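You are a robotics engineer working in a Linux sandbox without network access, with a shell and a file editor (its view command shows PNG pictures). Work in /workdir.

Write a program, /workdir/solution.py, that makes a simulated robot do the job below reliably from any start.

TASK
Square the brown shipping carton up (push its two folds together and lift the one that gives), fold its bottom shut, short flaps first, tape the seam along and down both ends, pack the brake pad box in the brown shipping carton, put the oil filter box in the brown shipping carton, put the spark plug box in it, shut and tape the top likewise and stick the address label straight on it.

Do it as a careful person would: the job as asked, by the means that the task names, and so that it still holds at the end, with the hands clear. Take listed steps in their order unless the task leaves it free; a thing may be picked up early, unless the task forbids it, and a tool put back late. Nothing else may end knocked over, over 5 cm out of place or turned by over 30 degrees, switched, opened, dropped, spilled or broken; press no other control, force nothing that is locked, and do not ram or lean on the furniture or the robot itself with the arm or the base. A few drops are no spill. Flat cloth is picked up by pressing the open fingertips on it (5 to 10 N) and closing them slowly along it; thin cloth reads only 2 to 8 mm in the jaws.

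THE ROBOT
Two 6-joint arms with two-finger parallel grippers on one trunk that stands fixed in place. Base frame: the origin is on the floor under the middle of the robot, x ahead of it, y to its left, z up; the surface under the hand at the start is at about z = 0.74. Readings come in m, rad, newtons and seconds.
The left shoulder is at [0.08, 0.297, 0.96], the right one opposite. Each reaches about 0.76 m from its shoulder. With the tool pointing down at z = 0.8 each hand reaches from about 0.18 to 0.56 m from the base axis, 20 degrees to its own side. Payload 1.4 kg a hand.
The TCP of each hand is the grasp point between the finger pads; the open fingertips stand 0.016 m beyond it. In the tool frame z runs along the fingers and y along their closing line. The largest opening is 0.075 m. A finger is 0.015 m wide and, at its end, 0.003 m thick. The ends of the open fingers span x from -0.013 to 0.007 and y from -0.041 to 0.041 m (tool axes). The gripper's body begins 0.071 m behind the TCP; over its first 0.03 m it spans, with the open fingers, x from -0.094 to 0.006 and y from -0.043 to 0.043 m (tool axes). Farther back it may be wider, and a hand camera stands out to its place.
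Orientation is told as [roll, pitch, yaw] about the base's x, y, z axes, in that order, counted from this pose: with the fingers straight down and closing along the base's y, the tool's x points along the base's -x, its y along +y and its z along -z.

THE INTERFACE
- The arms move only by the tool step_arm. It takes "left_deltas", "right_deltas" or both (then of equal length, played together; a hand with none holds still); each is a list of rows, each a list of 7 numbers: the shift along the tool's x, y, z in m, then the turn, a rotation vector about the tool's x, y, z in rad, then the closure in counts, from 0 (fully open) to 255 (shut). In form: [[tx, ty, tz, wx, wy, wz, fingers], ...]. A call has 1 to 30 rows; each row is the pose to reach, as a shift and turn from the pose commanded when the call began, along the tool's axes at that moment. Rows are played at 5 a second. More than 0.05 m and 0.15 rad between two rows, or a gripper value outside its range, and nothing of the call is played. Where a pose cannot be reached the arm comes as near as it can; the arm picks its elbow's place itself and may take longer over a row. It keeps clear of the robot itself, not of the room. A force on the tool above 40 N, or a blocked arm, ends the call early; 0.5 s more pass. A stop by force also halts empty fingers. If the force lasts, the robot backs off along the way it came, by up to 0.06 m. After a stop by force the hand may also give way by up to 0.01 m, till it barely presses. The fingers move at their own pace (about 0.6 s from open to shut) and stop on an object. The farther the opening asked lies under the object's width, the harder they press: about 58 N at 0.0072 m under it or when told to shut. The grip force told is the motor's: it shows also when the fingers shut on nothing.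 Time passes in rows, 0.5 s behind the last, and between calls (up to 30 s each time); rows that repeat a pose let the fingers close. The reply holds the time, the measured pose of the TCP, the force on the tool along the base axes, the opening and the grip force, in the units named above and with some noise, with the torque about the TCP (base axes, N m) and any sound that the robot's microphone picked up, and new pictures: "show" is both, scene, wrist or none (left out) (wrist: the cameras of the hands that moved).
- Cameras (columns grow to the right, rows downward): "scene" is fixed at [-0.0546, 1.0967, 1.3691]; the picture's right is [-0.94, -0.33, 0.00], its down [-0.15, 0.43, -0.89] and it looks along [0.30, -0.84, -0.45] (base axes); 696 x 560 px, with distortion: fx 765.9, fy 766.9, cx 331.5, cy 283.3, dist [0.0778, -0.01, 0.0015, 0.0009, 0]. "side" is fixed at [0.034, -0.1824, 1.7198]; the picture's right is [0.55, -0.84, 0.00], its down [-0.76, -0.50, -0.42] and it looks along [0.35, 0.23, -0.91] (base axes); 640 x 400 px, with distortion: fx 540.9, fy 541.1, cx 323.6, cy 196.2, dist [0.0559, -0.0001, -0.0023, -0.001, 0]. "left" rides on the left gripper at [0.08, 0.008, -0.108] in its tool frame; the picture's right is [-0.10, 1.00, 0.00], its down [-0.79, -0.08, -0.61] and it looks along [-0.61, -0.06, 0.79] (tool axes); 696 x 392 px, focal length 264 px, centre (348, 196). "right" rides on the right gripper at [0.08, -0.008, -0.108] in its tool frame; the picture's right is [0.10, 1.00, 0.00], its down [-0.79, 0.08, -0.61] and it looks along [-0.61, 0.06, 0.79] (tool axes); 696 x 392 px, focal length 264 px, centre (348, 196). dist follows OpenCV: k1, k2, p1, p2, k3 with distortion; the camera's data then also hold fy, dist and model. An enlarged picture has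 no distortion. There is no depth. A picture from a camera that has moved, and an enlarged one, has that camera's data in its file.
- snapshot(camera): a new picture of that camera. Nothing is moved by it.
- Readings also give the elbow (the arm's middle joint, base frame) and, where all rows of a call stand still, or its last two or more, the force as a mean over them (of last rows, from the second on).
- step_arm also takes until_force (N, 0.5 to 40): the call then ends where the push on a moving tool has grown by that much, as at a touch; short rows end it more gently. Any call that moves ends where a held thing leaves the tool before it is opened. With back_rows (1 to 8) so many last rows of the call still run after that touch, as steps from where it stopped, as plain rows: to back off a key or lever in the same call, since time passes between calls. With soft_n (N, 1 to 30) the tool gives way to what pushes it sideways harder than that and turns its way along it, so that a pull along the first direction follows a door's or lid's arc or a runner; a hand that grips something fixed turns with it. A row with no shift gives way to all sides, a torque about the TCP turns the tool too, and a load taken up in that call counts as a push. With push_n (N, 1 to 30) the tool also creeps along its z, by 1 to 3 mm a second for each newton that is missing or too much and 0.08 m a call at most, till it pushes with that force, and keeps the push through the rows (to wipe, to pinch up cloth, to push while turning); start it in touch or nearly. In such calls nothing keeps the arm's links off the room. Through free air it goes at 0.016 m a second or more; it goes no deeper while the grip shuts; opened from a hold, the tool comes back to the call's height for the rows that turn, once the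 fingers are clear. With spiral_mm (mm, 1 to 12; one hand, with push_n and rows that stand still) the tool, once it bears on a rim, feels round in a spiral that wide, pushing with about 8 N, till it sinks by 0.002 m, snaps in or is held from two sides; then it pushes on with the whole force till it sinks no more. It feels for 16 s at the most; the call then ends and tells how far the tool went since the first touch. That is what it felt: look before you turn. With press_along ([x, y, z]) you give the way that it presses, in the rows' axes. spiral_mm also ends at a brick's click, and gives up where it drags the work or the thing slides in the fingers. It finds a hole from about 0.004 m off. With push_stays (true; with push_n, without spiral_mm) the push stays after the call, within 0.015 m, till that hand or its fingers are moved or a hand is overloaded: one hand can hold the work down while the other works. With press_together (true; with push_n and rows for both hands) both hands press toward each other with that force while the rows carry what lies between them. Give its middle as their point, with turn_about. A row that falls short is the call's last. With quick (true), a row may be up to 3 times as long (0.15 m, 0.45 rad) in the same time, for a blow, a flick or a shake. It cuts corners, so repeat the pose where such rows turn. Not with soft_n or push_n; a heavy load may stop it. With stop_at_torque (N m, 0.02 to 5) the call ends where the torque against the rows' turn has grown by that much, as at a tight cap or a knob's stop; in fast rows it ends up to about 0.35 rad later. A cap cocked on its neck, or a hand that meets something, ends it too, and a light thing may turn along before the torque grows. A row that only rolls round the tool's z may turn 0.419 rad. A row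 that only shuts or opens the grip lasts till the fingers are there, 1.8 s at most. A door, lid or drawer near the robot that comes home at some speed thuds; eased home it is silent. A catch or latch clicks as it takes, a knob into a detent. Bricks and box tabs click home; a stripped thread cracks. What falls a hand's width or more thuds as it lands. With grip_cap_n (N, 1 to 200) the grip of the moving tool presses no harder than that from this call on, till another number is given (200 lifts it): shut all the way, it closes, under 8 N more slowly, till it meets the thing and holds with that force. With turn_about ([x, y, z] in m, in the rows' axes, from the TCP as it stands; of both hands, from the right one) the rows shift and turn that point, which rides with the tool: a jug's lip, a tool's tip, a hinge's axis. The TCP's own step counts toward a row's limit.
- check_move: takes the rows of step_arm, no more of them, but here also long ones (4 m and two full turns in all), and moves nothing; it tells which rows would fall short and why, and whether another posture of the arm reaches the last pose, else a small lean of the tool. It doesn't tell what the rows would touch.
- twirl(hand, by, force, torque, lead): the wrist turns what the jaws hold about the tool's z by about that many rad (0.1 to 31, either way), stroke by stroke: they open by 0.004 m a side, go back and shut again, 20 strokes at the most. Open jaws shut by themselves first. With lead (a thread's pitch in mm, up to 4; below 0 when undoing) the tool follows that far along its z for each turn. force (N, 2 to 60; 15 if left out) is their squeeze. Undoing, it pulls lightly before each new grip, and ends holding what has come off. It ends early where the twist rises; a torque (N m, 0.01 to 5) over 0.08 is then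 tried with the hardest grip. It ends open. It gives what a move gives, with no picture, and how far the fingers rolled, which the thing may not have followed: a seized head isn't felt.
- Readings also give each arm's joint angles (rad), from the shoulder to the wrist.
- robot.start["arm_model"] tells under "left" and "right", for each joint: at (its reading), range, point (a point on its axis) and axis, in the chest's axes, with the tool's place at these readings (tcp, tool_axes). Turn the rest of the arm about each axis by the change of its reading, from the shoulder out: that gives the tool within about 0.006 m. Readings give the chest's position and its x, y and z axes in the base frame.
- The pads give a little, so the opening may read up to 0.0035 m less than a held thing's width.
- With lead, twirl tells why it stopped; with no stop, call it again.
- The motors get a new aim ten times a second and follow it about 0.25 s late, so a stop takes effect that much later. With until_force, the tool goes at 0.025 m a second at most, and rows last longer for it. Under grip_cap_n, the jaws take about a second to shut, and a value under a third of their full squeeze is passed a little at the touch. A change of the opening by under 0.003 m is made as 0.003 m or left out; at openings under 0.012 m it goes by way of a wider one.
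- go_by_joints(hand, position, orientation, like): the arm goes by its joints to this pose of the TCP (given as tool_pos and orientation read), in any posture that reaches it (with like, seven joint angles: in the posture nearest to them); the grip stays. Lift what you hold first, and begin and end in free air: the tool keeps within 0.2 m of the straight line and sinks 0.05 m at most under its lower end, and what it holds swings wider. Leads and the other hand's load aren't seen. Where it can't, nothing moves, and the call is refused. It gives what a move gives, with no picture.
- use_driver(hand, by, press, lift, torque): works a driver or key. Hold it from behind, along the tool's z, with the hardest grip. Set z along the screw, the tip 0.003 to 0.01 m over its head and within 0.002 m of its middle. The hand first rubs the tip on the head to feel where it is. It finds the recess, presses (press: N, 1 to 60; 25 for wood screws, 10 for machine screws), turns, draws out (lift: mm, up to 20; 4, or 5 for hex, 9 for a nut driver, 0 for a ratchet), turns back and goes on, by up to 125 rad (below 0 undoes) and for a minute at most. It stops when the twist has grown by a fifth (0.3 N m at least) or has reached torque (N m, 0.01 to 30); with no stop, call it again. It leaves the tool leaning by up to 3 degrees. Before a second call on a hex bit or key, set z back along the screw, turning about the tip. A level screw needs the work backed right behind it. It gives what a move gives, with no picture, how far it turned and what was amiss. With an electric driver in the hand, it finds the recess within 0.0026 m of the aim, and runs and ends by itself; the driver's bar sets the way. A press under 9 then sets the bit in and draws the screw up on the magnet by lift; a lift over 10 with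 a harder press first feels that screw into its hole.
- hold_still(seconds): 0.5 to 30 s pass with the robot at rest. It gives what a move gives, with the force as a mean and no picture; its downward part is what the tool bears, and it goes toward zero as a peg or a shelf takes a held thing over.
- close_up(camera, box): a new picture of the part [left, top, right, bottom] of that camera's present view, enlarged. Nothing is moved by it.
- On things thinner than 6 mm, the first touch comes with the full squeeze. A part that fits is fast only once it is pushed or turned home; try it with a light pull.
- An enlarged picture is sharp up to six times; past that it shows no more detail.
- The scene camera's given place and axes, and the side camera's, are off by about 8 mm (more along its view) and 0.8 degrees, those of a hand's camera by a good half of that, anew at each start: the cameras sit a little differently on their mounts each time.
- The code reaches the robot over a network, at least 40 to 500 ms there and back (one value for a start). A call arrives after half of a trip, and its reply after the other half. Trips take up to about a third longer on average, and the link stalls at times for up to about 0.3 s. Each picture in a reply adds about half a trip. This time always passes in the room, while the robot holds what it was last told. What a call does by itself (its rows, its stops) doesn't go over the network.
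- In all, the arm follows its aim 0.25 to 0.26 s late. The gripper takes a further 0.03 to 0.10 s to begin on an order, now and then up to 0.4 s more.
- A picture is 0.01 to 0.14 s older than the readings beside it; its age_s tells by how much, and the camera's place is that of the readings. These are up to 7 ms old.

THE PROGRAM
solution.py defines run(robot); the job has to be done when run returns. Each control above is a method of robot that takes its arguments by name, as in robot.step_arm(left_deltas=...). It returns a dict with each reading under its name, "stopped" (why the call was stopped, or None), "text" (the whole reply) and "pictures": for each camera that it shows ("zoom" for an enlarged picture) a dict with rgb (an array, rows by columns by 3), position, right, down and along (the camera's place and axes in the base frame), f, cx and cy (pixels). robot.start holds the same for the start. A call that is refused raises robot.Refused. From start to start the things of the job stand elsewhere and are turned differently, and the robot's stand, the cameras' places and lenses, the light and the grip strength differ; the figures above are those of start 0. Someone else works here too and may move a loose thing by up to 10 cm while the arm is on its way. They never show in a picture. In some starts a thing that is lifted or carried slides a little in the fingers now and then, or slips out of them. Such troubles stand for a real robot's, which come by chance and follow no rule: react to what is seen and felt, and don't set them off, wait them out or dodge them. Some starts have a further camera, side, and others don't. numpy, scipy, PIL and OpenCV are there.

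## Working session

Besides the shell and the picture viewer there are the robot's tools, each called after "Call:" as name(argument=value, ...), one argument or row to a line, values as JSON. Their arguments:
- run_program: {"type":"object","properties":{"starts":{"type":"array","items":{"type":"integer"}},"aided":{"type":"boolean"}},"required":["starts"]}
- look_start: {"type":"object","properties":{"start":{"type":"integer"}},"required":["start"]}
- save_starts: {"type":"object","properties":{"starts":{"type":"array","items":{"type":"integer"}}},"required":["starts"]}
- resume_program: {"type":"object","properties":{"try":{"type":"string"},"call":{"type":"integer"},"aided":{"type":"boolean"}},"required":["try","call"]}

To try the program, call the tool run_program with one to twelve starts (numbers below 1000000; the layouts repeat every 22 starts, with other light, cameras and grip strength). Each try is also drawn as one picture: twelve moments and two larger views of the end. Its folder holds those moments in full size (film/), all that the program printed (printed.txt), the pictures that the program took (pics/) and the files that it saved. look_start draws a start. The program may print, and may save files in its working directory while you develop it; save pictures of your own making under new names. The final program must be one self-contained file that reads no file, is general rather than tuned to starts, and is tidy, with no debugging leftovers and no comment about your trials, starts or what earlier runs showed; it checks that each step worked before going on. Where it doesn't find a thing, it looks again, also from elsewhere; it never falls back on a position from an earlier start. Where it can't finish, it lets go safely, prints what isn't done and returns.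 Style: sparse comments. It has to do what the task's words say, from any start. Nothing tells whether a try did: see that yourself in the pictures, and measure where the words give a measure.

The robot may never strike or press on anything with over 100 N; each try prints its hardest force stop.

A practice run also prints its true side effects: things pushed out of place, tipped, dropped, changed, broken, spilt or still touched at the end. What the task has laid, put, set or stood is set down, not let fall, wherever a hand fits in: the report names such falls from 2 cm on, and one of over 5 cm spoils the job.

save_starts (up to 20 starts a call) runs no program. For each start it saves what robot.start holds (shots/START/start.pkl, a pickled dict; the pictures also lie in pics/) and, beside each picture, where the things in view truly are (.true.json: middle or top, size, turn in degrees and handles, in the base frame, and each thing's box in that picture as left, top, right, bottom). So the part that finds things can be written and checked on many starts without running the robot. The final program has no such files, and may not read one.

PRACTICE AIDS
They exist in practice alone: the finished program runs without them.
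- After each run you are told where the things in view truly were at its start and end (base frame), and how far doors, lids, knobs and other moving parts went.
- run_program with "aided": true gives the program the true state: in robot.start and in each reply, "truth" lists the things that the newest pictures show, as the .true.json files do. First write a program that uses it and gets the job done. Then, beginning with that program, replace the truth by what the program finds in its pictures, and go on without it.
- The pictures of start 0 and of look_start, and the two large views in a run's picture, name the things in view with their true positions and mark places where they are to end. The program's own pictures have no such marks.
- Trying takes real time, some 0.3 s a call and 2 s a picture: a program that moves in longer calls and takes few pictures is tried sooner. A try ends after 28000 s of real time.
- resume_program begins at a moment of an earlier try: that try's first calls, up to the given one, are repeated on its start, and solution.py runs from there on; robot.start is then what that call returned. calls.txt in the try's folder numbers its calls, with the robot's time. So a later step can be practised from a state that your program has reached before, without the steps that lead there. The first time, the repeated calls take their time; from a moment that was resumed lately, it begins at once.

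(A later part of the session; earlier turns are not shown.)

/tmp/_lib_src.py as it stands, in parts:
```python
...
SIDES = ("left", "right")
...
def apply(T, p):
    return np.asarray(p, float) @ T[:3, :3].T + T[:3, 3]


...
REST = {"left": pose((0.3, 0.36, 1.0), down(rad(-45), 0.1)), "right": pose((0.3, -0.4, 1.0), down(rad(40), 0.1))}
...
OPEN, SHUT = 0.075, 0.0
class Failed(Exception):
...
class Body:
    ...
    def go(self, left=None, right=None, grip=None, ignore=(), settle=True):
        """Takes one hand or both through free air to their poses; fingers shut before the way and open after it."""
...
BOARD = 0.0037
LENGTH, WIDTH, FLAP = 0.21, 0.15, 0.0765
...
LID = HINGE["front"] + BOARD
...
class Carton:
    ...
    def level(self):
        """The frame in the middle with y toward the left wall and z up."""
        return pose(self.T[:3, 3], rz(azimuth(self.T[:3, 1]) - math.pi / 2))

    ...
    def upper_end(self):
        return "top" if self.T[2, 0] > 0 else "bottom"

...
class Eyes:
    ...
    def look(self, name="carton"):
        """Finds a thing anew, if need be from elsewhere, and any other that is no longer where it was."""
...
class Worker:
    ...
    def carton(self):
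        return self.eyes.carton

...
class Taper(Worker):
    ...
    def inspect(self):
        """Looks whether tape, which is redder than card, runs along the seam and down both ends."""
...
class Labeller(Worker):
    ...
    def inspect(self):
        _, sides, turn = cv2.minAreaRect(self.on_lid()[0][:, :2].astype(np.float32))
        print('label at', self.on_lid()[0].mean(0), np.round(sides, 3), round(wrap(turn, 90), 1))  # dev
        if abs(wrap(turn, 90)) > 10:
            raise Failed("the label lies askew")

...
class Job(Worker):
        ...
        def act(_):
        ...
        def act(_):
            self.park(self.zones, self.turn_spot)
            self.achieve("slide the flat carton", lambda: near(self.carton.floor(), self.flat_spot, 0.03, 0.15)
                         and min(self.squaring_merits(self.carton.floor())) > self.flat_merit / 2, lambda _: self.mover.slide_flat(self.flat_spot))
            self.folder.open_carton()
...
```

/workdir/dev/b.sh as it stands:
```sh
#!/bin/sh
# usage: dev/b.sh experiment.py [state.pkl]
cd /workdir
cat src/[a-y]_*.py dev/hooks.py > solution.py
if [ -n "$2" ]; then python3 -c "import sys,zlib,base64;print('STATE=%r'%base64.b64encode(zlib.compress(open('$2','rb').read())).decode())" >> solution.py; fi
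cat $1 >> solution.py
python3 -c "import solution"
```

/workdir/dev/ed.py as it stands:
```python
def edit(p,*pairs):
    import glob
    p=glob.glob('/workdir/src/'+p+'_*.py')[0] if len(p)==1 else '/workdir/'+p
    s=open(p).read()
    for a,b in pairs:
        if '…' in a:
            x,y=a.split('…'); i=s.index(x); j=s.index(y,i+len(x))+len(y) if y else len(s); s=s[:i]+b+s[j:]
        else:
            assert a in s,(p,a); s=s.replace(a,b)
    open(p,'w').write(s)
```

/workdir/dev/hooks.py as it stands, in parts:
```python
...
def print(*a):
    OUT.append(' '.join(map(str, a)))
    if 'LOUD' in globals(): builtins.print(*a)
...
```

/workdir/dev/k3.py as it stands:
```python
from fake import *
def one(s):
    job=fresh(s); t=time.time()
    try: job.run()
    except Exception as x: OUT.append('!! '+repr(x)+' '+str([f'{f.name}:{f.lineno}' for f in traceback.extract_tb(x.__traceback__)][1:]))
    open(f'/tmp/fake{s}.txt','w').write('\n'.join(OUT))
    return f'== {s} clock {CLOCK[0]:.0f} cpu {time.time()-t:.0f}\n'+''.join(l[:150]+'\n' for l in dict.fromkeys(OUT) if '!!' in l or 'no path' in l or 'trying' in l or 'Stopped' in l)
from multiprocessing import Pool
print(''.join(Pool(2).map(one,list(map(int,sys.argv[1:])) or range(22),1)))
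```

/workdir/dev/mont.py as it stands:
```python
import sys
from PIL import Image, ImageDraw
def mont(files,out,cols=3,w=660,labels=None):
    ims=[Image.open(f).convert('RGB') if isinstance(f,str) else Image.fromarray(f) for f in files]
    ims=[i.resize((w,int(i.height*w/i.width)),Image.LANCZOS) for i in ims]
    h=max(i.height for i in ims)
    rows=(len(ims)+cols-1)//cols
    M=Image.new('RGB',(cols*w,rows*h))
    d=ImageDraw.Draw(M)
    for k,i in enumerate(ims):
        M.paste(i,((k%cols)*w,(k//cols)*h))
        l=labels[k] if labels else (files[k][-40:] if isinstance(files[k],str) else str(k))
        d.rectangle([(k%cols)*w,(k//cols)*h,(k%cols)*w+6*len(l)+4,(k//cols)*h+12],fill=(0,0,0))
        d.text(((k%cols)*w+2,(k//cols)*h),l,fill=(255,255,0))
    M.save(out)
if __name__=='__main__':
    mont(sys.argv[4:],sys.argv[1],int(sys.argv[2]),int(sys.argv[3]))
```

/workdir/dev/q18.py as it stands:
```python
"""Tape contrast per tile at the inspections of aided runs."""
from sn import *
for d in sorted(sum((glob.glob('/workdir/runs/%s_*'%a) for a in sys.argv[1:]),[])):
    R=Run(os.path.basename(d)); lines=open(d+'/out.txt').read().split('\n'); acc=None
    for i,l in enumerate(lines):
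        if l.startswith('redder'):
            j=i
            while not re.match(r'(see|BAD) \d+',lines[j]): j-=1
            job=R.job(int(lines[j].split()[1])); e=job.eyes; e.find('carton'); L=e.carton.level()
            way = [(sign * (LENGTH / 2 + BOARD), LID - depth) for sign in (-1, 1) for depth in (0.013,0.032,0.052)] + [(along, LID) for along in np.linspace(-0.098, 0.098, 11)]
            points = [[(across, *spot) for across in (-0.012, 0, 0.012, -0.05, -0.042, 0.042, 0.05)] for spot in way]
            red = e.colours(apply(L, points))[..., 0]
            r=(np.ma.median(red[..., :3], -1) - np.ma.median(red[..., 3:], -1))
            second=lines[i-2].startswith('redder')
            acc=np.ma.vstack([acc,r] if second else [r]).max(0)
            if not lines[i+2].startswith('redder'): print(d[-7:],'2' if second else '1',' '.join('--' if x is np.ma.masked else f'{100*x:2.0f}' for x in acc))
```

View /tmp/m.png

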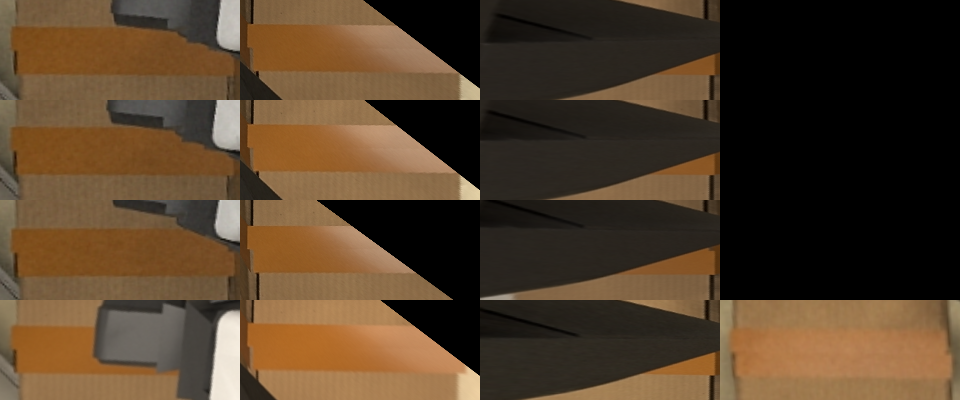

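```bash
cd /workdir; ls runs/068_start2208/pics | grep "^5[01][0-9].*png" | tr '\n' ' '; python3 dev/mont.py /tmp/m.png 2 600 runs/068_start2208/pics/{509_right,510_left,618_right,619_left}.png; grep -n "stopped\|left the" runs/068_start2208/calls.txt | cut -c1-150
```

```text
500_side.png 501_scene.png 502_right.png 503_left.png 504_side.png 508_scene.png 509_right.png 510_left.png 511_side.png 513_scene.png 514_right.png 515_left.png 516_side.png 
```

View /tmp/m.png

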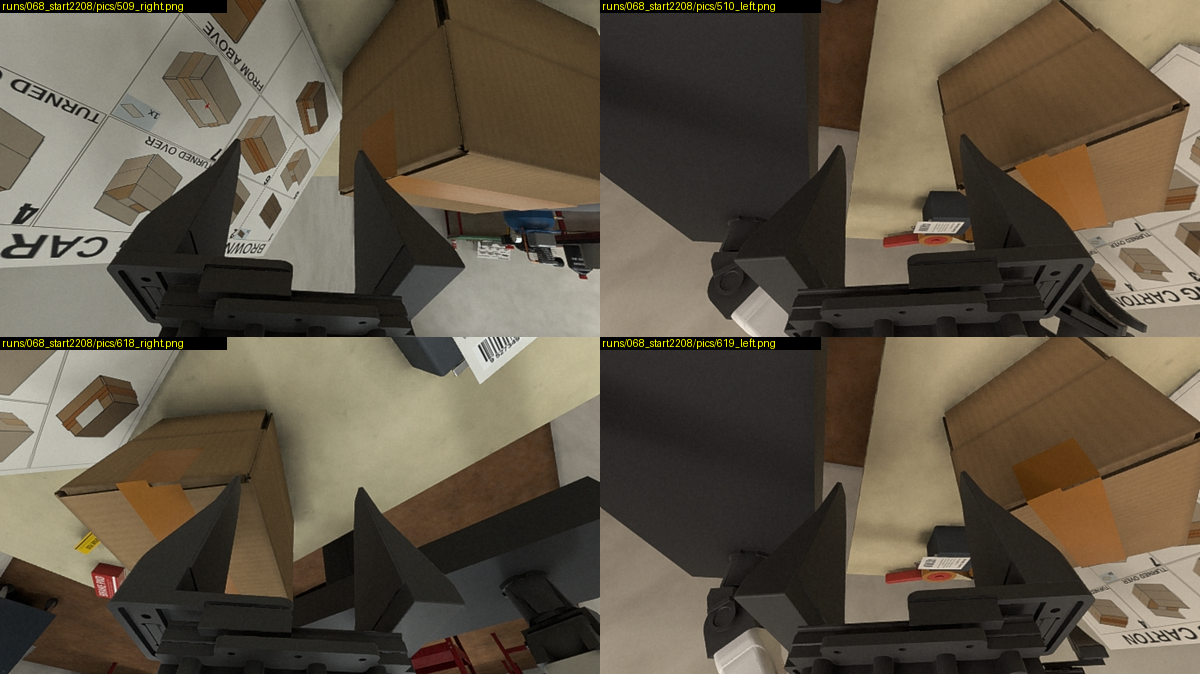

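```bash
cd /workdir/dev; cat > /tmp/x.py <<'EOF'
from ed import edit
edit('j', ('''    def inspect(self):
        """Looks whether tape, which is redder than card, runs along the seam and down both ends."""''',
'''    def inspect(self, tail):
        """Looks whether tape, which is redder than card or else glares, runs along the seam and so far down both ends."""'''),
('''        way = [(sign * (LENGTH / 2 + BOARD), LID - 0.02) for sign in (-1, 1)] + [(along, LID) for along in np.linspace(-0.09, 0.09, 5)]
        points = [[(across, *spot) for across in (-0.008, 0, 0.008,''',
'''        way = [(sign * (LENGTH / 2 + BOARD), LID - depth) for sign in (-1, 1) for depth in np.arange(0.012, tail, 0.02)]
        way += [(along, LID) for along in np.linspace(-0.098, 0.098, 11)]
        points = [[(across, *spot) for across in (-0.012, 0, 0.012,'''),
('''        redder = np.ma.masked_all(len(way))…            raise Failed("the tape does not run all the way")''',
'''        contrast = np.ma.masked_all(len(way))
        for poses in (goals, REST):
            body.go(**poses, grip=dict.fromkeys(SIDES, OPEN), settle=False)
            self.eyes.look()
            colours = self.eyes.colours(apply(self.carton.level(), points))
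            excess = np.ma.median(colours[:, :, :3], 2) - np.ma.median(colours[:, :, 3:], 2)
            contrast = np.ma.vstack([contrast, excess[..., 0], excess[..., 2] / 5]).max(0)
            print('redder', (100 * contrast).round())  # dev
            if contrast.filled(0).min() > 0.05:
                return
        if contrast.filled(1).min() < 0.05:
            raise Failed("the tape does not run all the way")'''))
edit('y', ('''        def act(_):
            try:
                self.bring_gun''', '''        def act(failures):
            try:
                self.bring_gun'''), ("self.taper.inspect()", "self.taper.inspect(0.06 if failures < 2 else 0.04)"),
("lambda: self.carton.upper_end() in self.taped, act)", "lambda: self.carton.upper_end() in self.taped, act, 5)"))
EOF
python3 - < /tmp/x.py; sed -i 's/red = e.colours(apply(L, points))\[..., 0\]/red = e.colours(apply(L, points))[..., int(os.environ.get("CH",0))]/' q18.py; CH=2 python3 q18.py 067 063 2>&1 | grep "start\(66\|44\|82\|18\|49\|28\|41\|68\|73\)"; timeout 500 python3 k3.py 4 5 14 21 2>&1 | tail -8
```

```text
start18 1 29 19 18 -30 -32 -2 -8 -13 -14 -5 18 31 33 32 31 30 59
start18 1  7  7 -0 -44 -34 -5 -11 -16 -13 -16 -4 17 24 23 -18 -12 -10
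start66 1 -5 -9 -13 -13 -17 -12 -21 -14 -18 -19 -6  9 29 25 -22 -25 -18
start66 1 -7 -5 -1 -12 -12  4 -22 -23 -21 -21 -16 -1 20 26 28 30 -13
start66 1 -8 -6  2 -13 -13  7 -21 -23 -24 -20 -17  0 20 27 29 32 -13
start66 1 -10 -3  5 -15 -12  9 -23 -24 -26 -15 -0 19 26 -28 -- -20 -12
start68 1 -0  2  3 -31 -37 -2 -23 -16 -20 -19 -4  9 14 12 -19 -19 -17
start68 1 -17 -13 -19 -44 -32  5 22 10  8  7  6  6  5  2  2  8 59
start73 1 -5  0  0 -38 -45 -2 -7 12 19 22 24 -17 -19 -21 -20 -20 -19
start73 1  4  4  2 -56 -49 -4 17 13 23 29 26 -20 -21 -23 -22 -25 -31
start28 1 36 38 36 -17 -59 -6 -17 -19 -20 -20 -11 -8 -4 -20 -23 -18 -29
start28 1 35 36 25 -63 -67 -28 -22 -24 -21 -24 -28 -16 -8 -5 -1 -24 -25
start41 2 -- -3 -5 21  8  1 -8 18 19 20 22 22 20 24 29 35 43
start41 1 12  9  1 -54 -60 -24 -16 24 30 33 31 27 20 24 29 28 30
start44 1 -1 -6 -10 -1 -8 -12 -4 -2  0  1  5  5 11 13 12 -0  5
start44 1 -2 -0  3 -8 -9 -6 -4  1  5  7  7  8  7  6 12 14  3
start49 1  1 -7 -1 25 23  0 -2  4  6  6  8  7  7  5  2  0 -0
start49 1 -14 -5 -4  1  3  4  0  5  7  5  4  4  4  2  1  1 13
start82 1 -2 -0 -6  4 -32 -36 -19 -18 -15  5 20 23 26 -19 -20 -18 -3
start82 1 -13 -18 -15 -32 -29 -13 22 28 25 21 12  9  3 -6 -6 -4  3
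== 4 clock 857 cpu 16
== 5 clock 867 cpu 17
== 14 clock 866 cpu 16
== 21 clock 855 cpu 16
```

```bash
cd /workdir/dev; cat > /tmp/x.py <<'EOF'
from ed import edit
edit('j', ("[contrast, excess[..., 0], excess[..., 2] / 5]", "[contrast, excess[..., 0] + 0.3 * excess[..., 2].clip(0)]"))
EOF
python3 - < /tmp/x.py; timeout 500 python3 k3.py 4 6 2>&1 | tail -8; cd ..; sh dev/b.sh dev/y2.py; cat dev/y2.py
```

```text
== 4 clock 857 cpu 17
== 6 clock 862 cpu 12

def run(robot):
    if round(1e4 * robot.start['left_tool_pos'][0]) % 2:
        robot.start['pictures'].pop('side', None); print('NO SIDE CAMERA')
    job = begin(robot)
    try: job.run()
    except Exception: print(traceback.format_exc())
    finally: save()
```

Call:
run_program(
  starts=[92,93,102,109,104,94,96,107],
  aided=true,
)

```text
start 92: the program ran to its end; ended at 1225 s after 789 calls; force stops 1, the hardest at 40 N; side effects: none; picture: runs/069_start92/film.png
truly, at the start (base frame, m): brown shipping carton middle [0.481, 0.116, 0.742], turned -101.0 degrees; brake pad box middle [0.375, 0.45, 0.754], turned 37.0 degrees; brown shipping carton inside top [0.437, 0.125, 0.818], turned -101.0 degrees; oil filter box middle [0.456, 0.333, 0.761], turned -177.0 degrees; spark plug box middle [0.308, 0.228, 0.752], turned -133.0 degrees; address label middle [0.419, -0.251, 0.815], turned -82.0 degrees; brown shipping carton back bottom flap middle [0.365, -0.014, 0.751], turned to 0.0 degrees (shut 90.0, open 0.0); brown shipping carton right bottom flap middle [0.363, -0.045, 0.744], turned to -0.0 degrees (shut 90.0, open 0.0); brown shipping carton back wall middle [0.453, -0.031, 0.751], turned to 178.0 degrees (shut 90.0, open 0.0); brown shipping carton right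 wall middle [0.447, -0.061, 0.744], turned to 2.0 degrees (shut 90.0, open 0.0); brown shipping carton front bottom flap middle [0.393, 0.133, 0.742], turned to 0.0 degrees (shut 90.0, open 0.0); label feeder middle [0.445, -0.248, 0.777], turned -82.0 degrees; brown shipping carton left bottom flap middle [0.403, 0.162, 0.748], turned to 0.0 degrees (shut 90.0, open 0.0); brown shipping carton right top flap middle [0.53, -0.077, 0.744], turned to -0.0 degrees (shut 90.0, open 0.0); brown shipping carton back top flap middle [0.54, -0.048, 0.751], turned to 0.0 degrees (shut 90.0, open 0.0); brown shipping carton left wall middle [0.486, 0.146, 0.748], turned to 2.0 degrees (shut 90.0, open 0.0)
truly, at the end (base frame, m): brown shipping carton middle [0.464, 0.018, 0.792], turned -92.0 degrees; brake pad box middle [0.359, 0.071, 0.761], turned -92.0 degrees; brown shipping carton inside top [0.387, 0.021, 0.748], turned -92.0 degrees; oil filter box middle [0.422, 0.008, 0.766], turned 86.0 degrees; spark plug box middle [0.36, -0.034, 0.76], turned 87.0 degrees; address label middle [0.363, 0.02, 0.845], turned -2.0 degrees; label feeder middle [0.445, -0.248, 0.777], turned -82.0 degrees; brown shipping carton left wall middle [0.391, 0.125, 0.792], turned to 87.4 degrees (shut 90.0, open 0.0); brown shipping carton left top flap middle [0.391, 0.087, 0.839], turned to 90.0 degrees (shut 90.0, open 0.0); red tape gun middle [0.538, -0.488, 0.769], turned 14.0 degrees; brown shipping carton right wall middle [0.383, -0.089, 0.792], turned to 87.4 degrees (shut 90.0, open 0.0); brown shipping carton back top flap middle [0.348, 0.016, 0.843], turned to 90.3 degrees (shut 90.0, open 0.0); brown shipping carton left bottom flap middle [0.391, 0.087, 0.745], turned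 to 89.7 degrees (shut 90.0, open 0.0); brown shipping carton right top flap middle [0.383, -0.05, 0.839], turned to 90.0 degrees (shut 90.0, open 0.0); brown shipping carton front top flap middle [0.426, 0.02, 0.843], turned to 90.2 degrees (shut 90.0, open 0.0); brown shipping carton back wall middle [0.31, 0.018, 0.792], turned to 92.6 degrees (shut 90.0, open 0.0)
truly, parts that move: brown shipping carton back bottom flap turns from 90 (shut) to 0 (open) degrees: 0 at the start, 0 to 90.3 on the way, 90 at the end; brown shipping carton right bottom flap turns from 90 (shut) to 0 (open) degrees: -0 at the start, -0 to 152.8 on the way, 89.7 at the end; brown shipping carton back wall turns from 90 (shut) to 0 (open) degrees: 178 at the start, 46.1 to 178 on the way, 92.6 at the end; brown shipping carton right wall turns from 90 (shut) to 0 (open) degrees: 2 at the start, 2 to 133.9 on the way, 87.4 at the end; brown shipping carton front bottom flap turns from 90 (shut) to 0 (open) degrees: 0 at the start, 0 to 90.4 on the way, 90 at the end; brown shipping carton left bottom flap turns from 90 (shut) to 0 (open) degrees: 0 at the start, 0 to 154.8 on the way, 89.7 at the end; brown shipping carton right top flap turns from 90 (shut) to 0 (open) degrees: -0 at the start, -53.5 to 150.7 on the way, 90 at the end; brown shipping carton back top flap turns from 90 (shut) to 0 (open) degrees: 0 at the start, 0 to 90.3 on the way, 90.3 at the end
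[('38_stick', 789)] The carton is packed, taped and labelled.

start 93: the program ran to its end; ended at 1287 s after 948 calls; force stops 0; side effects: none; picture: runs/069_start93/film.png
truly, at the start (base frame, m): brown shipping carton middle [0.378, 0.035, 0.742], turned -83.0 degrees; brake pad box middle [0.407, 0.219, 0.754], turned 141.0 degrees; brown shipping carton inside top [0.334, 0.029, 0.818], turned -83.0 degrees; oil filter box middle [0.606, 0.286, 0.761], turned 99.0 degrees; spark plug box middle [0.267, 0.338, 0.752], turned 69.0 degrees; address label middle [0.509, -0.316, 0.815], turned -98.0 degrees; brown shipping carton left wall middle [0.374, 0.065, 0.748], turned to 2.0 degrees (shut 90.0, open 0.0); brown shipping carton back bottom flap middle [0.309, -0.125, 0.751], turned to 0.0 degrees (shut 90.0, open 0.0); brown shipping carton left bottom flap middle [0.29, 0.054, 0.748], turned to 0.0 degrees (shut 90.0, open 0.0); brown shipping carton front bottom flap middle [0.29, 0.023, 0.742], turned to 0.0 degrees (shut 90.0, open 0.0); brown shipping carton left top flap middle [0.458, 0.076, 0.748], turned to 0.0 degrees (shut 90.0, open 0.0); brown shipping carton right bottom flap middle [0.317, -0.155, 0.744], turned to -0.0 degrees (shut 90.0, open 0.0); brown shipping carton back wall middle [0.397, -0.114, 0.751], turned to 178.0 degrees (shut 90.0, open 0.0); brown shipping carton front top flap middle [0.466, 0.046, 0.742], turned to 0.0 degrees (shut 90.0, open 0.0); brown shipping carton right wall middle [0.401, -0.144, 0.744], turned to 2.0 degrees (shut 90.0, open 0.0); brown shipping carton back top flap middle [0.485, -0.102, 0.751], turned to 0.0 degrees (shut 90.0, open 0.0)
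truly, at the end (base frame, m): brown shipping carton middle [0.465, 0.022, 0.792], turned -91.0 degrees; address label middle [0.359, 0.025, 0.845], turned 0.0 degrees; red tape gun middle [0.418, -0.489, 0.769], turned -4.0 degrees; brown shipping carton left wall middle [0.39, 0.127, 0.792], turned to 87.6 degrees (shut 90.0, open 0.0); brown shipping carton left top flap middle [0.391, 0.089, 0.839], turned to 90.0 degrees (shut 90.0, open 0.0); label feeder middle [0.534, -0.319, 0.777], turned -98.0 degrees; brown shipping carton back top flap middle [0.35, 0.017, 0.843], turned to 90.3 degrees (shut 90.0, open 0.0); brown shipping carton right wall middle [0.387, -0.087, 0.792], turned to 87.6 degrees (shut 90.0, open 0.0); brown shipping carton front top flap middle [0.427, 0.022, 0.843], turned to 90.2 degrees (shut 90.0, open 0.0); brown shipping carton right top flap middle [0.386, -0.049, 0.839], turned to 90.0 degrees (shut 90.0, open 0.0); brown shipping carton back wall middle [0.312, 0.018, 0.792], turned to 92.4 degrees (shut 90.0, open 0.0)
truly, parts that move: brown shipping carton left wall turns from 90 (shut) to 0 (open) degrees: 2 at the start, 2 to 135 on the way, 87.6 at the end; brown shipping carton back bottom flap turns from 90 (shut) to 0 (open) degrees: 0 at the start, 0 to 90.3 on the way, 90 at the end; brown shipping carton left bottom flap turns from 90 (shut) to 0 (open) degrees: 0 at the start, 0 to 154.1 on the way, 89.7 at the end; brown shipping carton front bottom flap turns from 90 (shut) to 0 (open) degrees: 0 at the start, 0 to 90.3 on the way, 90 at the end; brown shipping carton left top flap turns from 90 (shut) to 0 (open) degrees: 0 at the start, -49.8 to 146.3 on the way, 90 at the end; brown shipping carton right bottom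 flap turns from 90 (shut) to 0 (open) degrees: -0 at the start, -0 to 151.6 on the way, 89.7 at the end; brown shipping carton back wall turns from 90 (shut) to 0 (open) degrees: 178 at the start, 45 to 178 on the way, 92.4 at the end; brown shipping carton front top flap turns from 90 (shut) to 0 (open) degrees: 0 at the start, -7.8 to 90.3 on the way, 90.2 at the end
[('40_stick', 948)] The carton is packed, taped and labelled.

start 102: the program ran to its end; ended at 1417 s after 895 calls; force stops 0; side effects: none; picture: runs/069_start102/film.png
truly, at the start (base frame, m): brown shipping carton middle [0.303, -0.039, 0.742], turned -87.0 degrees; brake pad box middle [0.304, 0.163, 0.754], turned 123.0 degrees; brown shipping carton inside top [0.259, -0.041, 0.818], turned -87.0 degrees; oil filter box middle [0.45, 0.182, 0.761], turned -128.0 degrees; spark plug box middle [0.322, 0.319, 0.752], turned -81.0 degrees; address label middle [0.386, -0.36, 0.815], turned -107.0 degrees; brown shipping carton back wall middle [0.311, -0.188, 0.751], turned to 178.0 degrees (shut 90.0, open 0.0); brown shipping carton back top flap middle [0.4, -0.184, 0.751], turned to 0.0 degrees (shut 90.0, open 0.0); brown shipping carton back bottom flap middle [0.222, -0.193, 0.751], turned to 0.0 degrees (shut 90.0, open 0.0); brown shipping carton left wall middle [0.302, -0.009, 0.748], turned to 2.0 degrees (shut 90.0, open 0.0); brown shipping carton front top flap middle [0.392, -0.034, 0.742], turned to 0.0 degrees (shut 90.0, open 0.0); brown shipping carton front bottom flap middle [0.215, -0.043, 0.742], turned to 0.0 degrees (shut 90.0, open 0.0); brown shipping carton left top flap middle [0.387, -0.004, 0.748], turned to 0.0 degrees (shut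 90.0, open 0.0); brown shipping carton left bottom flap middle [0.217, -0.013, 0.748], turned to 0.0 degrees (shut 90.0, open 0.0); label feeder middle [0.411, -0.368, 0.777], turned -107.0 degrees; leaflet middle [0.656, -0.208, 0.873], turned -94.0 degrees
truly, at the end (base frame, m): brown shipping carton middle [0.468, 0.02, 0.792], turned -92.0 degrees; address label middle [0.366, 0.025, 0.845], turned -1.0 degrees; label feeder middle [0.411, -0.368, 0.777], turned -107.0 degrees; red tape gun middle [0.406, -0.538, 0.769], turned -6.0 degrees; brown shipping carton left wall middle [0.396, 0.127, 0.792], turned to 87.4 degrees (shut 90.0, open 0.0); brown shipping carton left top flap middle [0.396, 0.089, 0.839], turned to 90.0 degrees (shut 90.0, open 0.0); brown shipping carton back top flap middle [0.352, 0.018, 0.843], turned to 90.3 degrees (shut 90.0, open 0.0); brown shipping carton right wall middle [0.386, -0.087, 0.792], turned to 87.4 degrees (shut 90.0, open 0.0); brown shipping carton front top flap middle [0.43, 0.022, 0.843], turned to 90.2 degrees (shut 90.0, open 0.0); brown shipping carton right top flap middle [0.387, -0.049, 0.839], turned to 90.0 degrees (shut 90.0, open 0.0); brown shipping carton back wall middle [0.314, 0.02, 0.792], turned to 92.6 degrees (shut 90.0, open 0.0); leaflet middle [0.656, -0.208, 0.873], turned -94.0 degrees
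truly, parts that move: brown shipping carton back wall turns from 90 (shut) to 0 (open) degrees: 178 at the start, 45 to 178 on the way, 92.6 at the end; brown shipping carton back top flap turns from 90 (shut) to 0 (open) degrees: 0 at the start, -1.1 to 90.3 on the way, 90.3 at the end; brown shipping carton back bottom flap turns from 90 (shut) to 0 (open) degrees: 0 at the start, 0 to 90.3 on the way, 90 at the end; brown shipping carton left wall turns from 90 (shut) to 0 (open) degrees: 2 at the start, 2 to 135 on the way, 87.4 at the end; brown shipping carton front top flap turns from 90 (shut) to 0 (open) degrees: 0 at the start, -8.5 to 90.3 on the way, 90.2 at the end; brown shipping carton front bottom flap turns from 90 (shut) to 0 (open) degrees: 0 at the start, 0 to 90.4 on the way, 90 at the end; brown shipping carton left top flap turns from 90 (shut) to 0 (open) degrees: 0 at the start, -51.3 to 146.3 on the way, 90 at the end; brown shipping carton left bottom flap turns from 90 (shut) to 0 (open) degrees: 0 at the start, 0 to 156.5 on the way, 89.7 at the end
[('37_stick', 895)] The carton is packed, taped and labelled.

start 109: the program ran to its end; ended at 1105 s after 766 calls; force stops 0; side effects: none; picture: runs/069_start109/film.png
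truly, at the start (base frame, m): brown shipping carton middle [0.347, 0.015, 0.742], turned -87.0 degrees; brake pad box middle [0.354, 0.221, 0.754], turned 178.0 degrees; brown shipping carton inside top [0.303, 0.013, 0.818], turned -87.0 degrees; oil filter box middle [0.392, 0.364, 0.761], turned -8.0 degrees; spark plug box middle [0.237, 0.335, 0.752], turned 96.0 degrees; address label middle [0.463, -0.333, 0.815], turned -87.0 degrees; brown shipping carton back wall middle [0.356, -0.134, 0.751], turned to 178.0 degrees (shut 90.0, open 0.0); brown shipping carton back bottom flap middle [0.267, -0.139, 0.751], turned to 0.0 degrees (shut 90.0, open 0.0); brown shipping carton back top flap middle [0.445, -0.129, 0.751], turned to 0.0 degrees (shut 90.0, open 0.0); brown shipping carton front bottom flap middle [0.259, 0.01, 0.742], turned to 0.0 degrees (shut 90.0, open 0.0); brown shipping carton left wall middle [0.346, 0.046, 0.748], turned to 2.0 degrees (shut 90.0, open 0.0); brown shipping carton left bottom flap middle [0.261, 0.041, 0.748], turned to 0.0 degrees (shut 90.0, open 0.0); brown shipping carton front top flap middle [0.436, 0.021, 0.742], turned to 0.0 degrees (shut 90.0, open 0.0); brown shipping carton left top flap middle [0.43, 0.05, 0.748], turned to 0.0 degrees (shut 90.0, open 0.0); label feeder middle [0.489, -0.332, 0.777], turned -87.0 degrees; leaflet middle [0.696, -0.059, 0.873], turned -87.0 degrees
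truly, at the end (base frame, m): brown shipping carton middle [0.47, 0.02, 0.792], turned -92.0 degrees; brake pad box middle [0.365, 0.073, 0.761], turned 87.0 degrees; brown shipping carton inside top [0.393, 0.023, 0.748], turned -92.0 degrees; oil filter box middle [0.429, 0.011, 0.766], turned 177.0 degrees; spark plug box middle [0.367, -0.033, 0.76], turned -93.0 degrees; address label middle [0.367, 0.023, 0.845], turned -2.0 degrees; red tape gun middle [0.41, -0.462, 0.769], turned 3.0 degrees; label feeder middle [0.489, -0.332, 0.777], turned -87.0 degrees; brown shipping carton left wall middle [0.397, 0.127, 0.792], turned to 87.6 degrees (shut 90.0, open 0.0); brown shipping carton left top flap middle [0.397, 0.089, 0.839], turned to 90.0 degrees (shut 90.0, open 0.0); brown shipping carton back top flap middle [0.354, 0.018, 0.843], turned to 90.3 degrees (shut 90.0, open 0.0); brown shipping carton right wall middle [0.389, -0.087, 0.792], turned to 87.6 degrees (shut 90.0, open 0.0); brown shipping carton left bottom flap middle [0.397, 0.089, 0.745], turned to 89.7 degrees (shut 90.0, open 0.0); brown shipping carton right top flap middle [0.389, -0.049, 0.839], turned to 90.0 degrees (shut 90.0, open 0.0); brown shipping carton front top flap middle [0.431, 0.022, 0.843], turned to 90.2 degrees (shut 90.0, open 0.0); brown shipping carton back wall middle [0.316, 0.02, 0.792], turned to 92.4 degrees (shut 90.0, open 0.0)
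truly, parts that move: brown shipping carton back wall turns from 90 (shut) to 0 (open) degrees: 178 at the start, 45 to 178 on the way, 92.4 at the end; brown shipping carton back bottom flap turns from 90 (shut) to 0 (open) degrees: 0 at the start, 0 to 90.3 on the way, 90 at the end; brown shipping carton back top flap turns from 90 (shut) to 0 (open) degrees: 0 at the start, -0.5 to 90.3 on the way, 90.3 at the end; brown shipping carton front bottom flap turns from 90 (shut) to 0 (open) degrees: 0 at the start, 0 to 90.3 on the way, 90 at the end; brown shipping carton left wall turns from 90 (shut) to 0 (open) degrees: 2 at the start, 2 to 135 on the way, 87.6 at the end; brown shipping carton left bottom flap turns from 90 (shut) to 0 (open) degrees: 0 at the start, 0 to 154.3 on the way, 89.7 at the end; brown shipping carton front top flap turns from 90 (shut) to 0 (open) degrees: 0 at the start, -9.2 to 90.3 on the way, 90.2 at the end; brown shipping carton left top flap turns from 90 (shut) to 0 (open) degrees: 0 at the start, -45.7 to 146.2 on the way, 90 at the end
[('37_stick', 765)] The carton is packed, taped and labelled.

start 104: the program ran to its end; ended at 1354 s after 1025 calls; force stops 0; side effects: none; picture: runs/069_start104/film.png
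truly, at the start (base frame, m): brown shipping carton middle [0.418, 0.034, 0.742], turned -76.0 degrees; brake pad box middle [0.39, 0.229, 0.754], turned 144.0 degrees; brown shipping carton inside top [0.375, 0.023, 0.818], turned -76.0 degrees; oil filter box middle [0.636, -0.092, 0.761], turned 138.0 degrees; spark plug box middle [0.594, 0.152, 0.752], turned -113.0 degrees; address label middle [0.505, -0.283, 0.815], turned -91.0 degrees; brown shipping carton back bottom flap middle [0.369, -0.133, 0.751], turned to 0.0 degrees (shut 90.0, open 0.0); brown shipping carton right bottom flap middle [0.38, -0.161, 0.744], turned to -0.0 degrees (shut 90.0, open 0.0); brown shipping carton left bottom flap middle [0.328, 0.043, 0.748], turned to 0.0 degrees (shut 90.0, open 0.0); brown shipping carton left wall middle [0.41, 0.063, 0.748], turned to 2.0 degrees (shut 90.0, open 0.0); brown shipping carton back wall middle [0.455, -0.111, 0.751], turned to 178.0 degrees (shut 90.0, open 0.0); brown shipping carton front bottom flap middle [0.332, 0.012, 0.742], turned to 0.0 degrees (shut 90.0, open 0.0); brown shipping carton right wall middle [0.462, -0.14, 0.744], turned to 2.0 degrees (shut 90.0, open 0.0); brown shipping carton left top flap middle [0.493, 0.084, 0.748], turned to 0.0 degrees (shut 90.0, open 0.0); label feeder middle [0.531, -0.283, 0.777], turned -91.0 degrees; brown shipping carton front top flap middle [0.504, 0.056, 0.742], turned to 0.0 degrees (shut 90.0, open 0.0)
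truly, at the end (base frame, m): brown shipping carton middle [0.483, 0.019, 0.792], turned -92.0 degrees; spark plug box middle [0.379, -0.034, 0.76], turned 88.0 degrees; address label middle [0.384, 0.02, 0.845], turned -1.0 degrees; brown shipping carton left wall middle [0.409, 0.126, 0.792], turned to 87.7 degrees (shut 90.0, open 0.0); brown shipping carton left top flap middle [0.409, 0.088, 0.839], turned to 89.9 degrees (shut 90.0, open 0.0); label feeder middle [0.531, -0.283, 0.777], turned -91.0 degrees; brown shipping carton back top flap middle [0.367, 0.017, 0.843], turned to 90.3 degrees (shut 90.0, open 0.0); red tape gun middle [0.565, -0.476, 0.769], turned -16.0 degrees; brown shipping carton right wall middle [0.402, -0.088, 0.792], turned to 87.7 degrees (shut 90.0, open 0.0); brown shipping carton back wall middle [0.329, 0.019, 0.792], turned to 92.3 degrees (shut 90.0, open 0.0); brown shipping carton front top flap middle [0.444, 0.021, 0.843], turned to 90.2 degrees (shut 90.0, open 0.0); brown shipping carton right top flap middle [0.402, -0.05, 0.839], turned to 89.9 degrees (shut 90.0, open 0.0); brown shipping carton back bottom flap middle [0.367, 0.017, 0.742], turned to 90.0 degrees (shut 90.0, open 0.0)
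truly, parts that move: brown shipping carton back bottom flap turns from 90 (shut) to 0 (open) degrees: 0 at the start, 0 to 90.3 on the way, 90 at the end; brown shipping carton right bottom flap turns from 90 (shut) to 0 (open) degrees: -0 at the start, -0 to 149.3 on the way, 89.7 at the end; brown shipping carton left bottom flap turns from 90 (shut) to 0 (open) degrees: 0 at the start, 0 to 153.1 on the way, 89.7 at the end; brown shipping carton left wall turns from 90 (shut) to 0 (open) degrees: 2 at the start, 2 to 135 on the way, 87.7 at the end; brown shipping carton back wall turns from 90 (shut) to 0 (open) degrees: 178 at the start, 45 to 178 on the way, 92.3 at the end; brown shipping carton front bottom flap turns from 90 (shut) to 0 (open) degrees: 0 at the start, 0 to 90.3 on the way, 90 at the end; brown shipping carton right wall turns from 90 (shut) to 0 (open) degrees: 2 at the start, 2 to 135 on the way, 87.7 at the end; brown shipping carton left top flap turns from 90 (shut) to 0 (open) degrees: 0 at the start, -45 to 146.2 on the way, 89.9 at the end
[('39_stick', 1025)] The carton is packed, taped and labelled.

start 94: the program ran to its end; ended at 1395 s after 919 calls; force stops 0; side effects: none; picture: runs/069_start94/film.png
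truly, at the start (base frame, m): brown shipping carton middle [0.489, -0.065, 0.742], turned -60.0 degrees; brake pad box middle [0.539, 0.133, 0.754], turned -6.0 degrees; brown shipping carton inside top [0.451, -0.088, 0.818], turned -60.0 degrees; oil filter box middle [0.556, 0.274, 0.761], turned 97.0 degrees; spark plug box middle [0.425, 0.194, 0.752], turned 113.0 degrees; address label middle [0.695, -0.322, 0.815], turned -84.0 degrees; brown shipping carton front bottom flap middle [0.413, -0.11, 0.742], turned to 0.0 degrees (shut 90.0, open 0.0); brown shipping carton left bottom flap middle [0.401, -0.082, 0.748], turned to 0.0 degrees (shut 90.0, open 0.0); brown shipping carton back bottom flap middle [0.489, -0.239, 0.751], turned to 0.0 degrees (shut 90.0, open 0.0); brown shipping carton left wall middle [0.474, -0.039, 0.748], turned to 2.0 degrees (shut 90.0, open 0.0); brown shipping carton right bottom flap middle [0.507, -0.263, 0.744], turned to -0.0 degrees (shut 90.0, open 0.0); brown shipping carton back wall middle [0.565, -0.194, 0.751], turned to 178.0 degrees (shut 90.0, open 0.0); brown shipping carton left top flap middle [0.547, 0.004, 0.748], turned to 0.0 degrees (shut 90.0, open 0.0); brown shipping carton front top flap middle [0.566, -0.02, 0.742], turned to 0.0 degrees (shut 90.0, open 0.0); brown shipping carton back top flap middle [0.642, -0.149, 0.751], turned to 0.0 degrees (shut 90.0, open 0.0); label feeder middle [0.721, -0.319, 0.777], turned -84.0 degrees
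truly, at the end (base frame, m): brown shipping carton middle [0.538, 0.016, 0.792], turned -93.0 degrees; address label middle [0.436, 0.019, 0.845], turned -2.0 degrees; brown shipping carton left wall middle [0.466, 0.123, 0.792], turned to 87.4 degrees (shut 90.0, open 0.0); brown shipping carton left top flap middle [0.466, 0.085, 0.839], turned to 90.0 degrees (shut 90.0, open 0.0); brown shipping carton back top flap middle [0.423, 0.015, 0.843], turned to 90.3 degrees (shut 90.0, open 0.0); brown shipping carton right wall middle [0.457, -0.09, 0.792], turned to 87.4 degrees (shut 90.0, open 0.0); brown shipping carton back wall middle [0.385, 0.016, 0.792], turned to 92.6 degrees (shut 90.0, open 0.0); red tape gun middle [0.599, -0.507, 0.769], turned -2.0 degrees; brown shipping carton right top flap middle [0.457, -0.052, 0.839], turned to 90.0 degrees (shut 90.0, open 0.0); brown shipping carton front top flap middle [0.5, 0.018, 0.843], turned to 90.2 degrees (shut 90.0, open 0.0); brown shipping carton back bottom flap middle [0.423, 0.015, 0.742], turned to 90.0 degrees (shut 90.0, open 0.0)
truly, parts that move: brown shipping carton front bottom flap turns from 90 (shut) to 0 (open) degrees: 0 at the start, -1.7 to 90.3 on the way, 90 at the end; brown shipping carton left bottom flap turns from 90 (shut) to 0 (open) degrees: 0 at the start, 0 to 152.1 on the way, 89.7 at the end; brown shipping carton back bottom flap turns from 90 (shut) to 0 (open) degrees: 0 at the start, -1.7 to 90.3 on the way, 90 at the end; brown shipping carton left wall turns from 90 (shut) to 0 (open) degrees: 2 at the start, 2 to 135 on the way, 87.4 at the end; brown shipping carton right bottom flap turns from 90 (shut) to 0 (open) degrees: -0 at the start, -0 to 150.1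 on the way, 89.7 at the end; brown shipping carton back wall turns from 90 (shut) to 0 (open) degrees: 178 at the start, 45 to 178 on the way, 92.6 at the end; brown shipping carton left top flap turns from 90 (shut) to 0 (open) degrees: 0 at the start, -47.6 to 146.2 on the way, 90 at the end; brown shipping carton front top flap turns from 90 (shut) to 0 (open) degrees: 0 at the start, -7.3 to 90.3 on the way, 90.2 at the end
[('37_stick', 919)] The carton is packed, taped and labelled.

start 96: the program ran to its end; ended at 1081 s after 828 calls; force stops 0; side effects: none; picture: runs/069_start96/film.png
truly, at the start (base frame, m): brown shipping carton middle [0.312, 0.014, 0.742], turned -76.0 degrees; brake pad box middle [0.491, 0.175, 0.754], turned 17.0 degrees; brown shipping carton inside top [0.269, 0.003, 0.818], turned -76.0 degrees; oil filter box middle [0.344, 0.378, 0.761], turned 48.0 degrees; spark plug box middle [0.307, 0.24, 0.752], turned -163.0 degrees; address label middle [0.457, -0.355, 0.815], turned -79.0 degrees; brown shipping carton back bottom flap middle [0.263, -0.153, 0.751], turned to 0.0 degrees (shut 90.0, open 0.0); brown shipping carton front bottom flap middle [0.226, -0.008, 0.742], turned to 0.0 degrees (shut 90.0, open 0.0); brown shipping carton back wall middle [0.349, -0.131, 0.751], turned to 178.0 degrees (shut 90.0, open 0.0); brown shipping carton left bottom flap middle [0.222, 0.022, 0.748], turned to 0.0 degrees (shut 90.0, open 0.0); brown shipping carton left wall middle [0.304, 0.043, 0.748], turned to 2.0 degrees (shut 90.0, open 0.0); brown shipping carton left top flap middle [0.387, 0.064, 0.748], turned to 0.0 degrees (shut 90.0, open 0.0); brown shipping carton back top flap middle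 [0.435, -0.109, 0.751], turned to 0.0 degrees (shut 90.0, open 0.0); brown shipping carton front top flap middle [0.398, 0.036, 0.742], turned to 0.0 degrees (shut 90.0, open 0.0); label feeder middle [0.482, -0.35, 0.777], turned -79.0 degrees
truly, at the end (base frame, m): brown shipping carton middle [0.467, 0.022, 0.792], turned -92.0 degrees; address label middle [0.362, 0.03, 0.845], turned -1.0 degrees; label feeder middle [0.482, -0.35, 0.777], turned -79.0 degrees; brown shipping carton left wall middle [0.393, 0.129, 0.792], turned to 87.7 degrees (shut 90.0, open 0.0); brown shipping carton left top flap middle [0.394, 0.09, 0.839], turned to 90.0 degrees (shut 90.0, open 0.0); red tape gun middle [0.524, -0.527, 0.769], turned 14.0 degrees; brown shipping carton back top flap middle [0.351, 0.02, 0.843], turned to 90.3 degrees (shut 90.0, open 0.0); brown shipping carton right wall middle [0.386, -0.085, 0.792], turned to 87.7 degrees (shut 90.0, open 0.0); brown shipping carton front top flap middle [0.428, 0.023, 0.843], turned to 90.2 degrees (shut 90.0, open 0.0); brown shipping carton back wall middle [0.313, 0.022, 0.792], turned to 92.3 degrees (shut 90.0, open 0.0); brown shipping carton right top flap middle [0.386, -0.047, 0.839], turned to 90.0 degrees (shut 90.0, open 0.0); brown shipping carton back bottom flap middle [0.351, 0.02, 0.742], turned to 90.0 degrees (shut 90.0, open 0.0); brown shipping carton front bottom flap middle [0.428, 0.023, 0.742], turned to 90.0 degrees (shut 90.0, open 0.0)
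truly, parts that move: brown shipping carton back bottom flap turns from 90 (shut) to 0 (open) degrees: 0 at the start, 0 to 90.3 on the way, 90 at the end; brown shipping carton front bottom flap turns from 90 (shut) to 0 (open) degrees: 0 at the start, 0 to 90.3 on the way, 90 at the end; brown shipping carton back wall turns from 90 (shut) to 0 (open) degrees: 178 at the start, 45 to 178 on the way, 92.3 at the end; brown shipping carton left bottom flap turns from 90 (shut) to 0 (open) degrees: 0 at the start, 0 to 155 on the way, 89.7 at the end; brown shipping carton left wall turns from 90 (shut) to 0 (open) degrees: 2 at the start, 2 to 135 on the way, 87.7 at the end; brown shipping carton left top flap turns from 90 (shut) to 0 (open) degrees: 0 at the start, -42.9 to 146.3 on the way, 90 at the end; brown shipping carton back top flap turns from 90 (shut) to 0 (open) degrees: 0 at the start, -1 to 90.3 on the way, 90.3 at the end; brown shipping carton front top flap turns from 90 (shut) to 0 (open) degrees: 0 at the start, -7.5 to 90.3 on the way, 90.2 at the end
[('38_stick', 828)] The carton is packed, taped and labelled.

start 107: the program ran to its end; ended at 1166 s after 781 calls; force stops 0; side effects: none; picture: runs/069_start107/film.png
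truly, at the start (base frame, m): brown shipping carton middle [0.499, -0.122, 0.742], turned -70.0 degrees; brake pad box middle [0.48, 0.065, 0.754], turned 175.0 degrees; brown shipping carton inside top [0.457, -0.137, 0.818], turned -70.0 degrees; oil filter box middle [0.694, 0.119, 0.761], turned -124.0 degrees; spark plug box middle [0.532, 0.154, 0.752], turned 86.0 degrees; address label middle [0.568, -0.441, 0.815], turned -114.0 degrees; brown shipping carton left bottom flap middle [0.409, -0.123, 0.748], turned to 0.0 degrees (shut 90.0, open 0.0); brown shipping carton front bottom flap middle [0.416, -0.152, 0.742], turned to 0.0 degrees (shut 90.0, open 0.0); brown shipping carton left wall middle [0.489, -0.094, 0.748], turned to 2.0 degrees (shut 90.0, open 0.0); brown shipping carton back bottom flap middle [0.467, -0.293, 0.751], turned to 0.0 degrees (shut 90.0, open 0.0); brown shipping carton right bottom flap middle [0.481, -0.32, 0.744], turned to -0.0 degrees (shut 90.0, open 0.0); brown shipping carton back wall middle [0.55, -0.263, 0.751], turned to 178.0 degrees (shut 90.0, open 0.0); brown shipping carton left top flap middle [0.569, -0.065, 0.748], turned to 0.0 degrees (shut 90.0, open 0.0); brown shipping carton right wall middle [0.561, -0.291, 0.744], turned to 2.0 degrees (shut 90.0, open 0.0); brown shipping carton front top flap middle [0.583, -0.092, 0.742], turned to 0.0 degrees (shut 90.0, open 0.0); brown shipping carton back top flap middle [0.634, -0.233, 0.751], turned to 0.0 degrees (shut 90.0, open 0.0)
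truly, at the end (base frame, m): brown shipping carton middle [0.503, 0.023, 0.792], turned -91.0 degrees; brake pad box middle [0.401, 0.073, 0.761], turned 88.0 degrees; brown shipping carton inside top [0.427, 0.025, 0.748], turned -91.0 degrees; oil filter box middle [0.464, 0.011, 0.767], turned 177.0 degrees; spark plug box middle [0.401, -0.031, 0.76], turned -92.0 degrees; address label middle [0.403, 0.026, 0.845], turned -1.0 degrees; brown shipping carton left wall middle [0.429, 0.128, 0.792], turned to 87.6 degrees (shut 90.0, open 0.0); brown shipping carton left top flap middle [0.43, 0.09, 0.839], turned to 90.0 degrees (shut 90.0, open 0.0); label feeder middle [0.591, -0.452, 0.777], turned -114.0 degrees; brown shipping carton back top flap middle [0.388, 0.019, 0.843], turned to 90.3 degrees (shut 90.0, open 0.0); brown shipping carton left bottom flap middle [0.43, 0.09, 0.745], turned to 89.7 degrees (shut 90.0, open 0.0); brown shipping carton right wall middle [0.424, -0.085, 0.792], turned to 87.6 degrees (shut 90.0, open 0.0); brown shipping carton back wall middle [0.35, 0.02, 0.792], turned to 92.4 degrees (shut 90.0, open 0.0); brown shipping carton right top flap middle [0.423, -0.047, 0.839], turned to 90.0 degrees (shut 90.0, open 0.0); brown shipping carton front top flap middle [0.465, 0.024, 0.843], turned to 90.2 degrees (shut 90.0, open 0.0); red tape gun middle [0.511, -0.64, 0.769], turned -3.0 degrees
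truly, parts that move: brown shipping carton left bottom flap turns from 90 (shut) to 0 (open) degrees: 0 at the start, 0 to 154.9 on the way, 89.7 at the end; brown shipping carton front bottom flap turns from 90 (shut) to 0 (open) degrees: 0 at the start, -1.5 to 90.3 on the way, 90 at the end; brown shipping carton left wall turns from 90 (shut) to 0 (open) degrees: 2 at the start, 2 to 135 on the way, 87.6 at the end; brown shipping carton back bottom flap turns from 90 (shut) to 0 (open) degrees: 0 at the start, -1.4 to 90.3 on the way, 90 at the end; brown shipping carton right bottom flap turns from 90 (shut) to 0 (open) degrees: -0 at the start, -0 to 147.1 on the way, 89.7 at the end; brown shipping carton back wall turns from 90 (shut) to 0 (open) degrees: 178 at the start, 45 to 178 on the way, 92.4 at the end; brown shipping carton left top flap turns from 90 (shut) to 0 (open) degrees: 0 at the start, -42.2 to 146.3 on the way, 90 at the end; brown shipping carton right wall turns from 90 (shut) to 0 (open) degrees: 2 at the start, 2 to 135 on the way, 87.6 at the end
[('37_stick', 781)] The carton is packed, taped and labelled.
```

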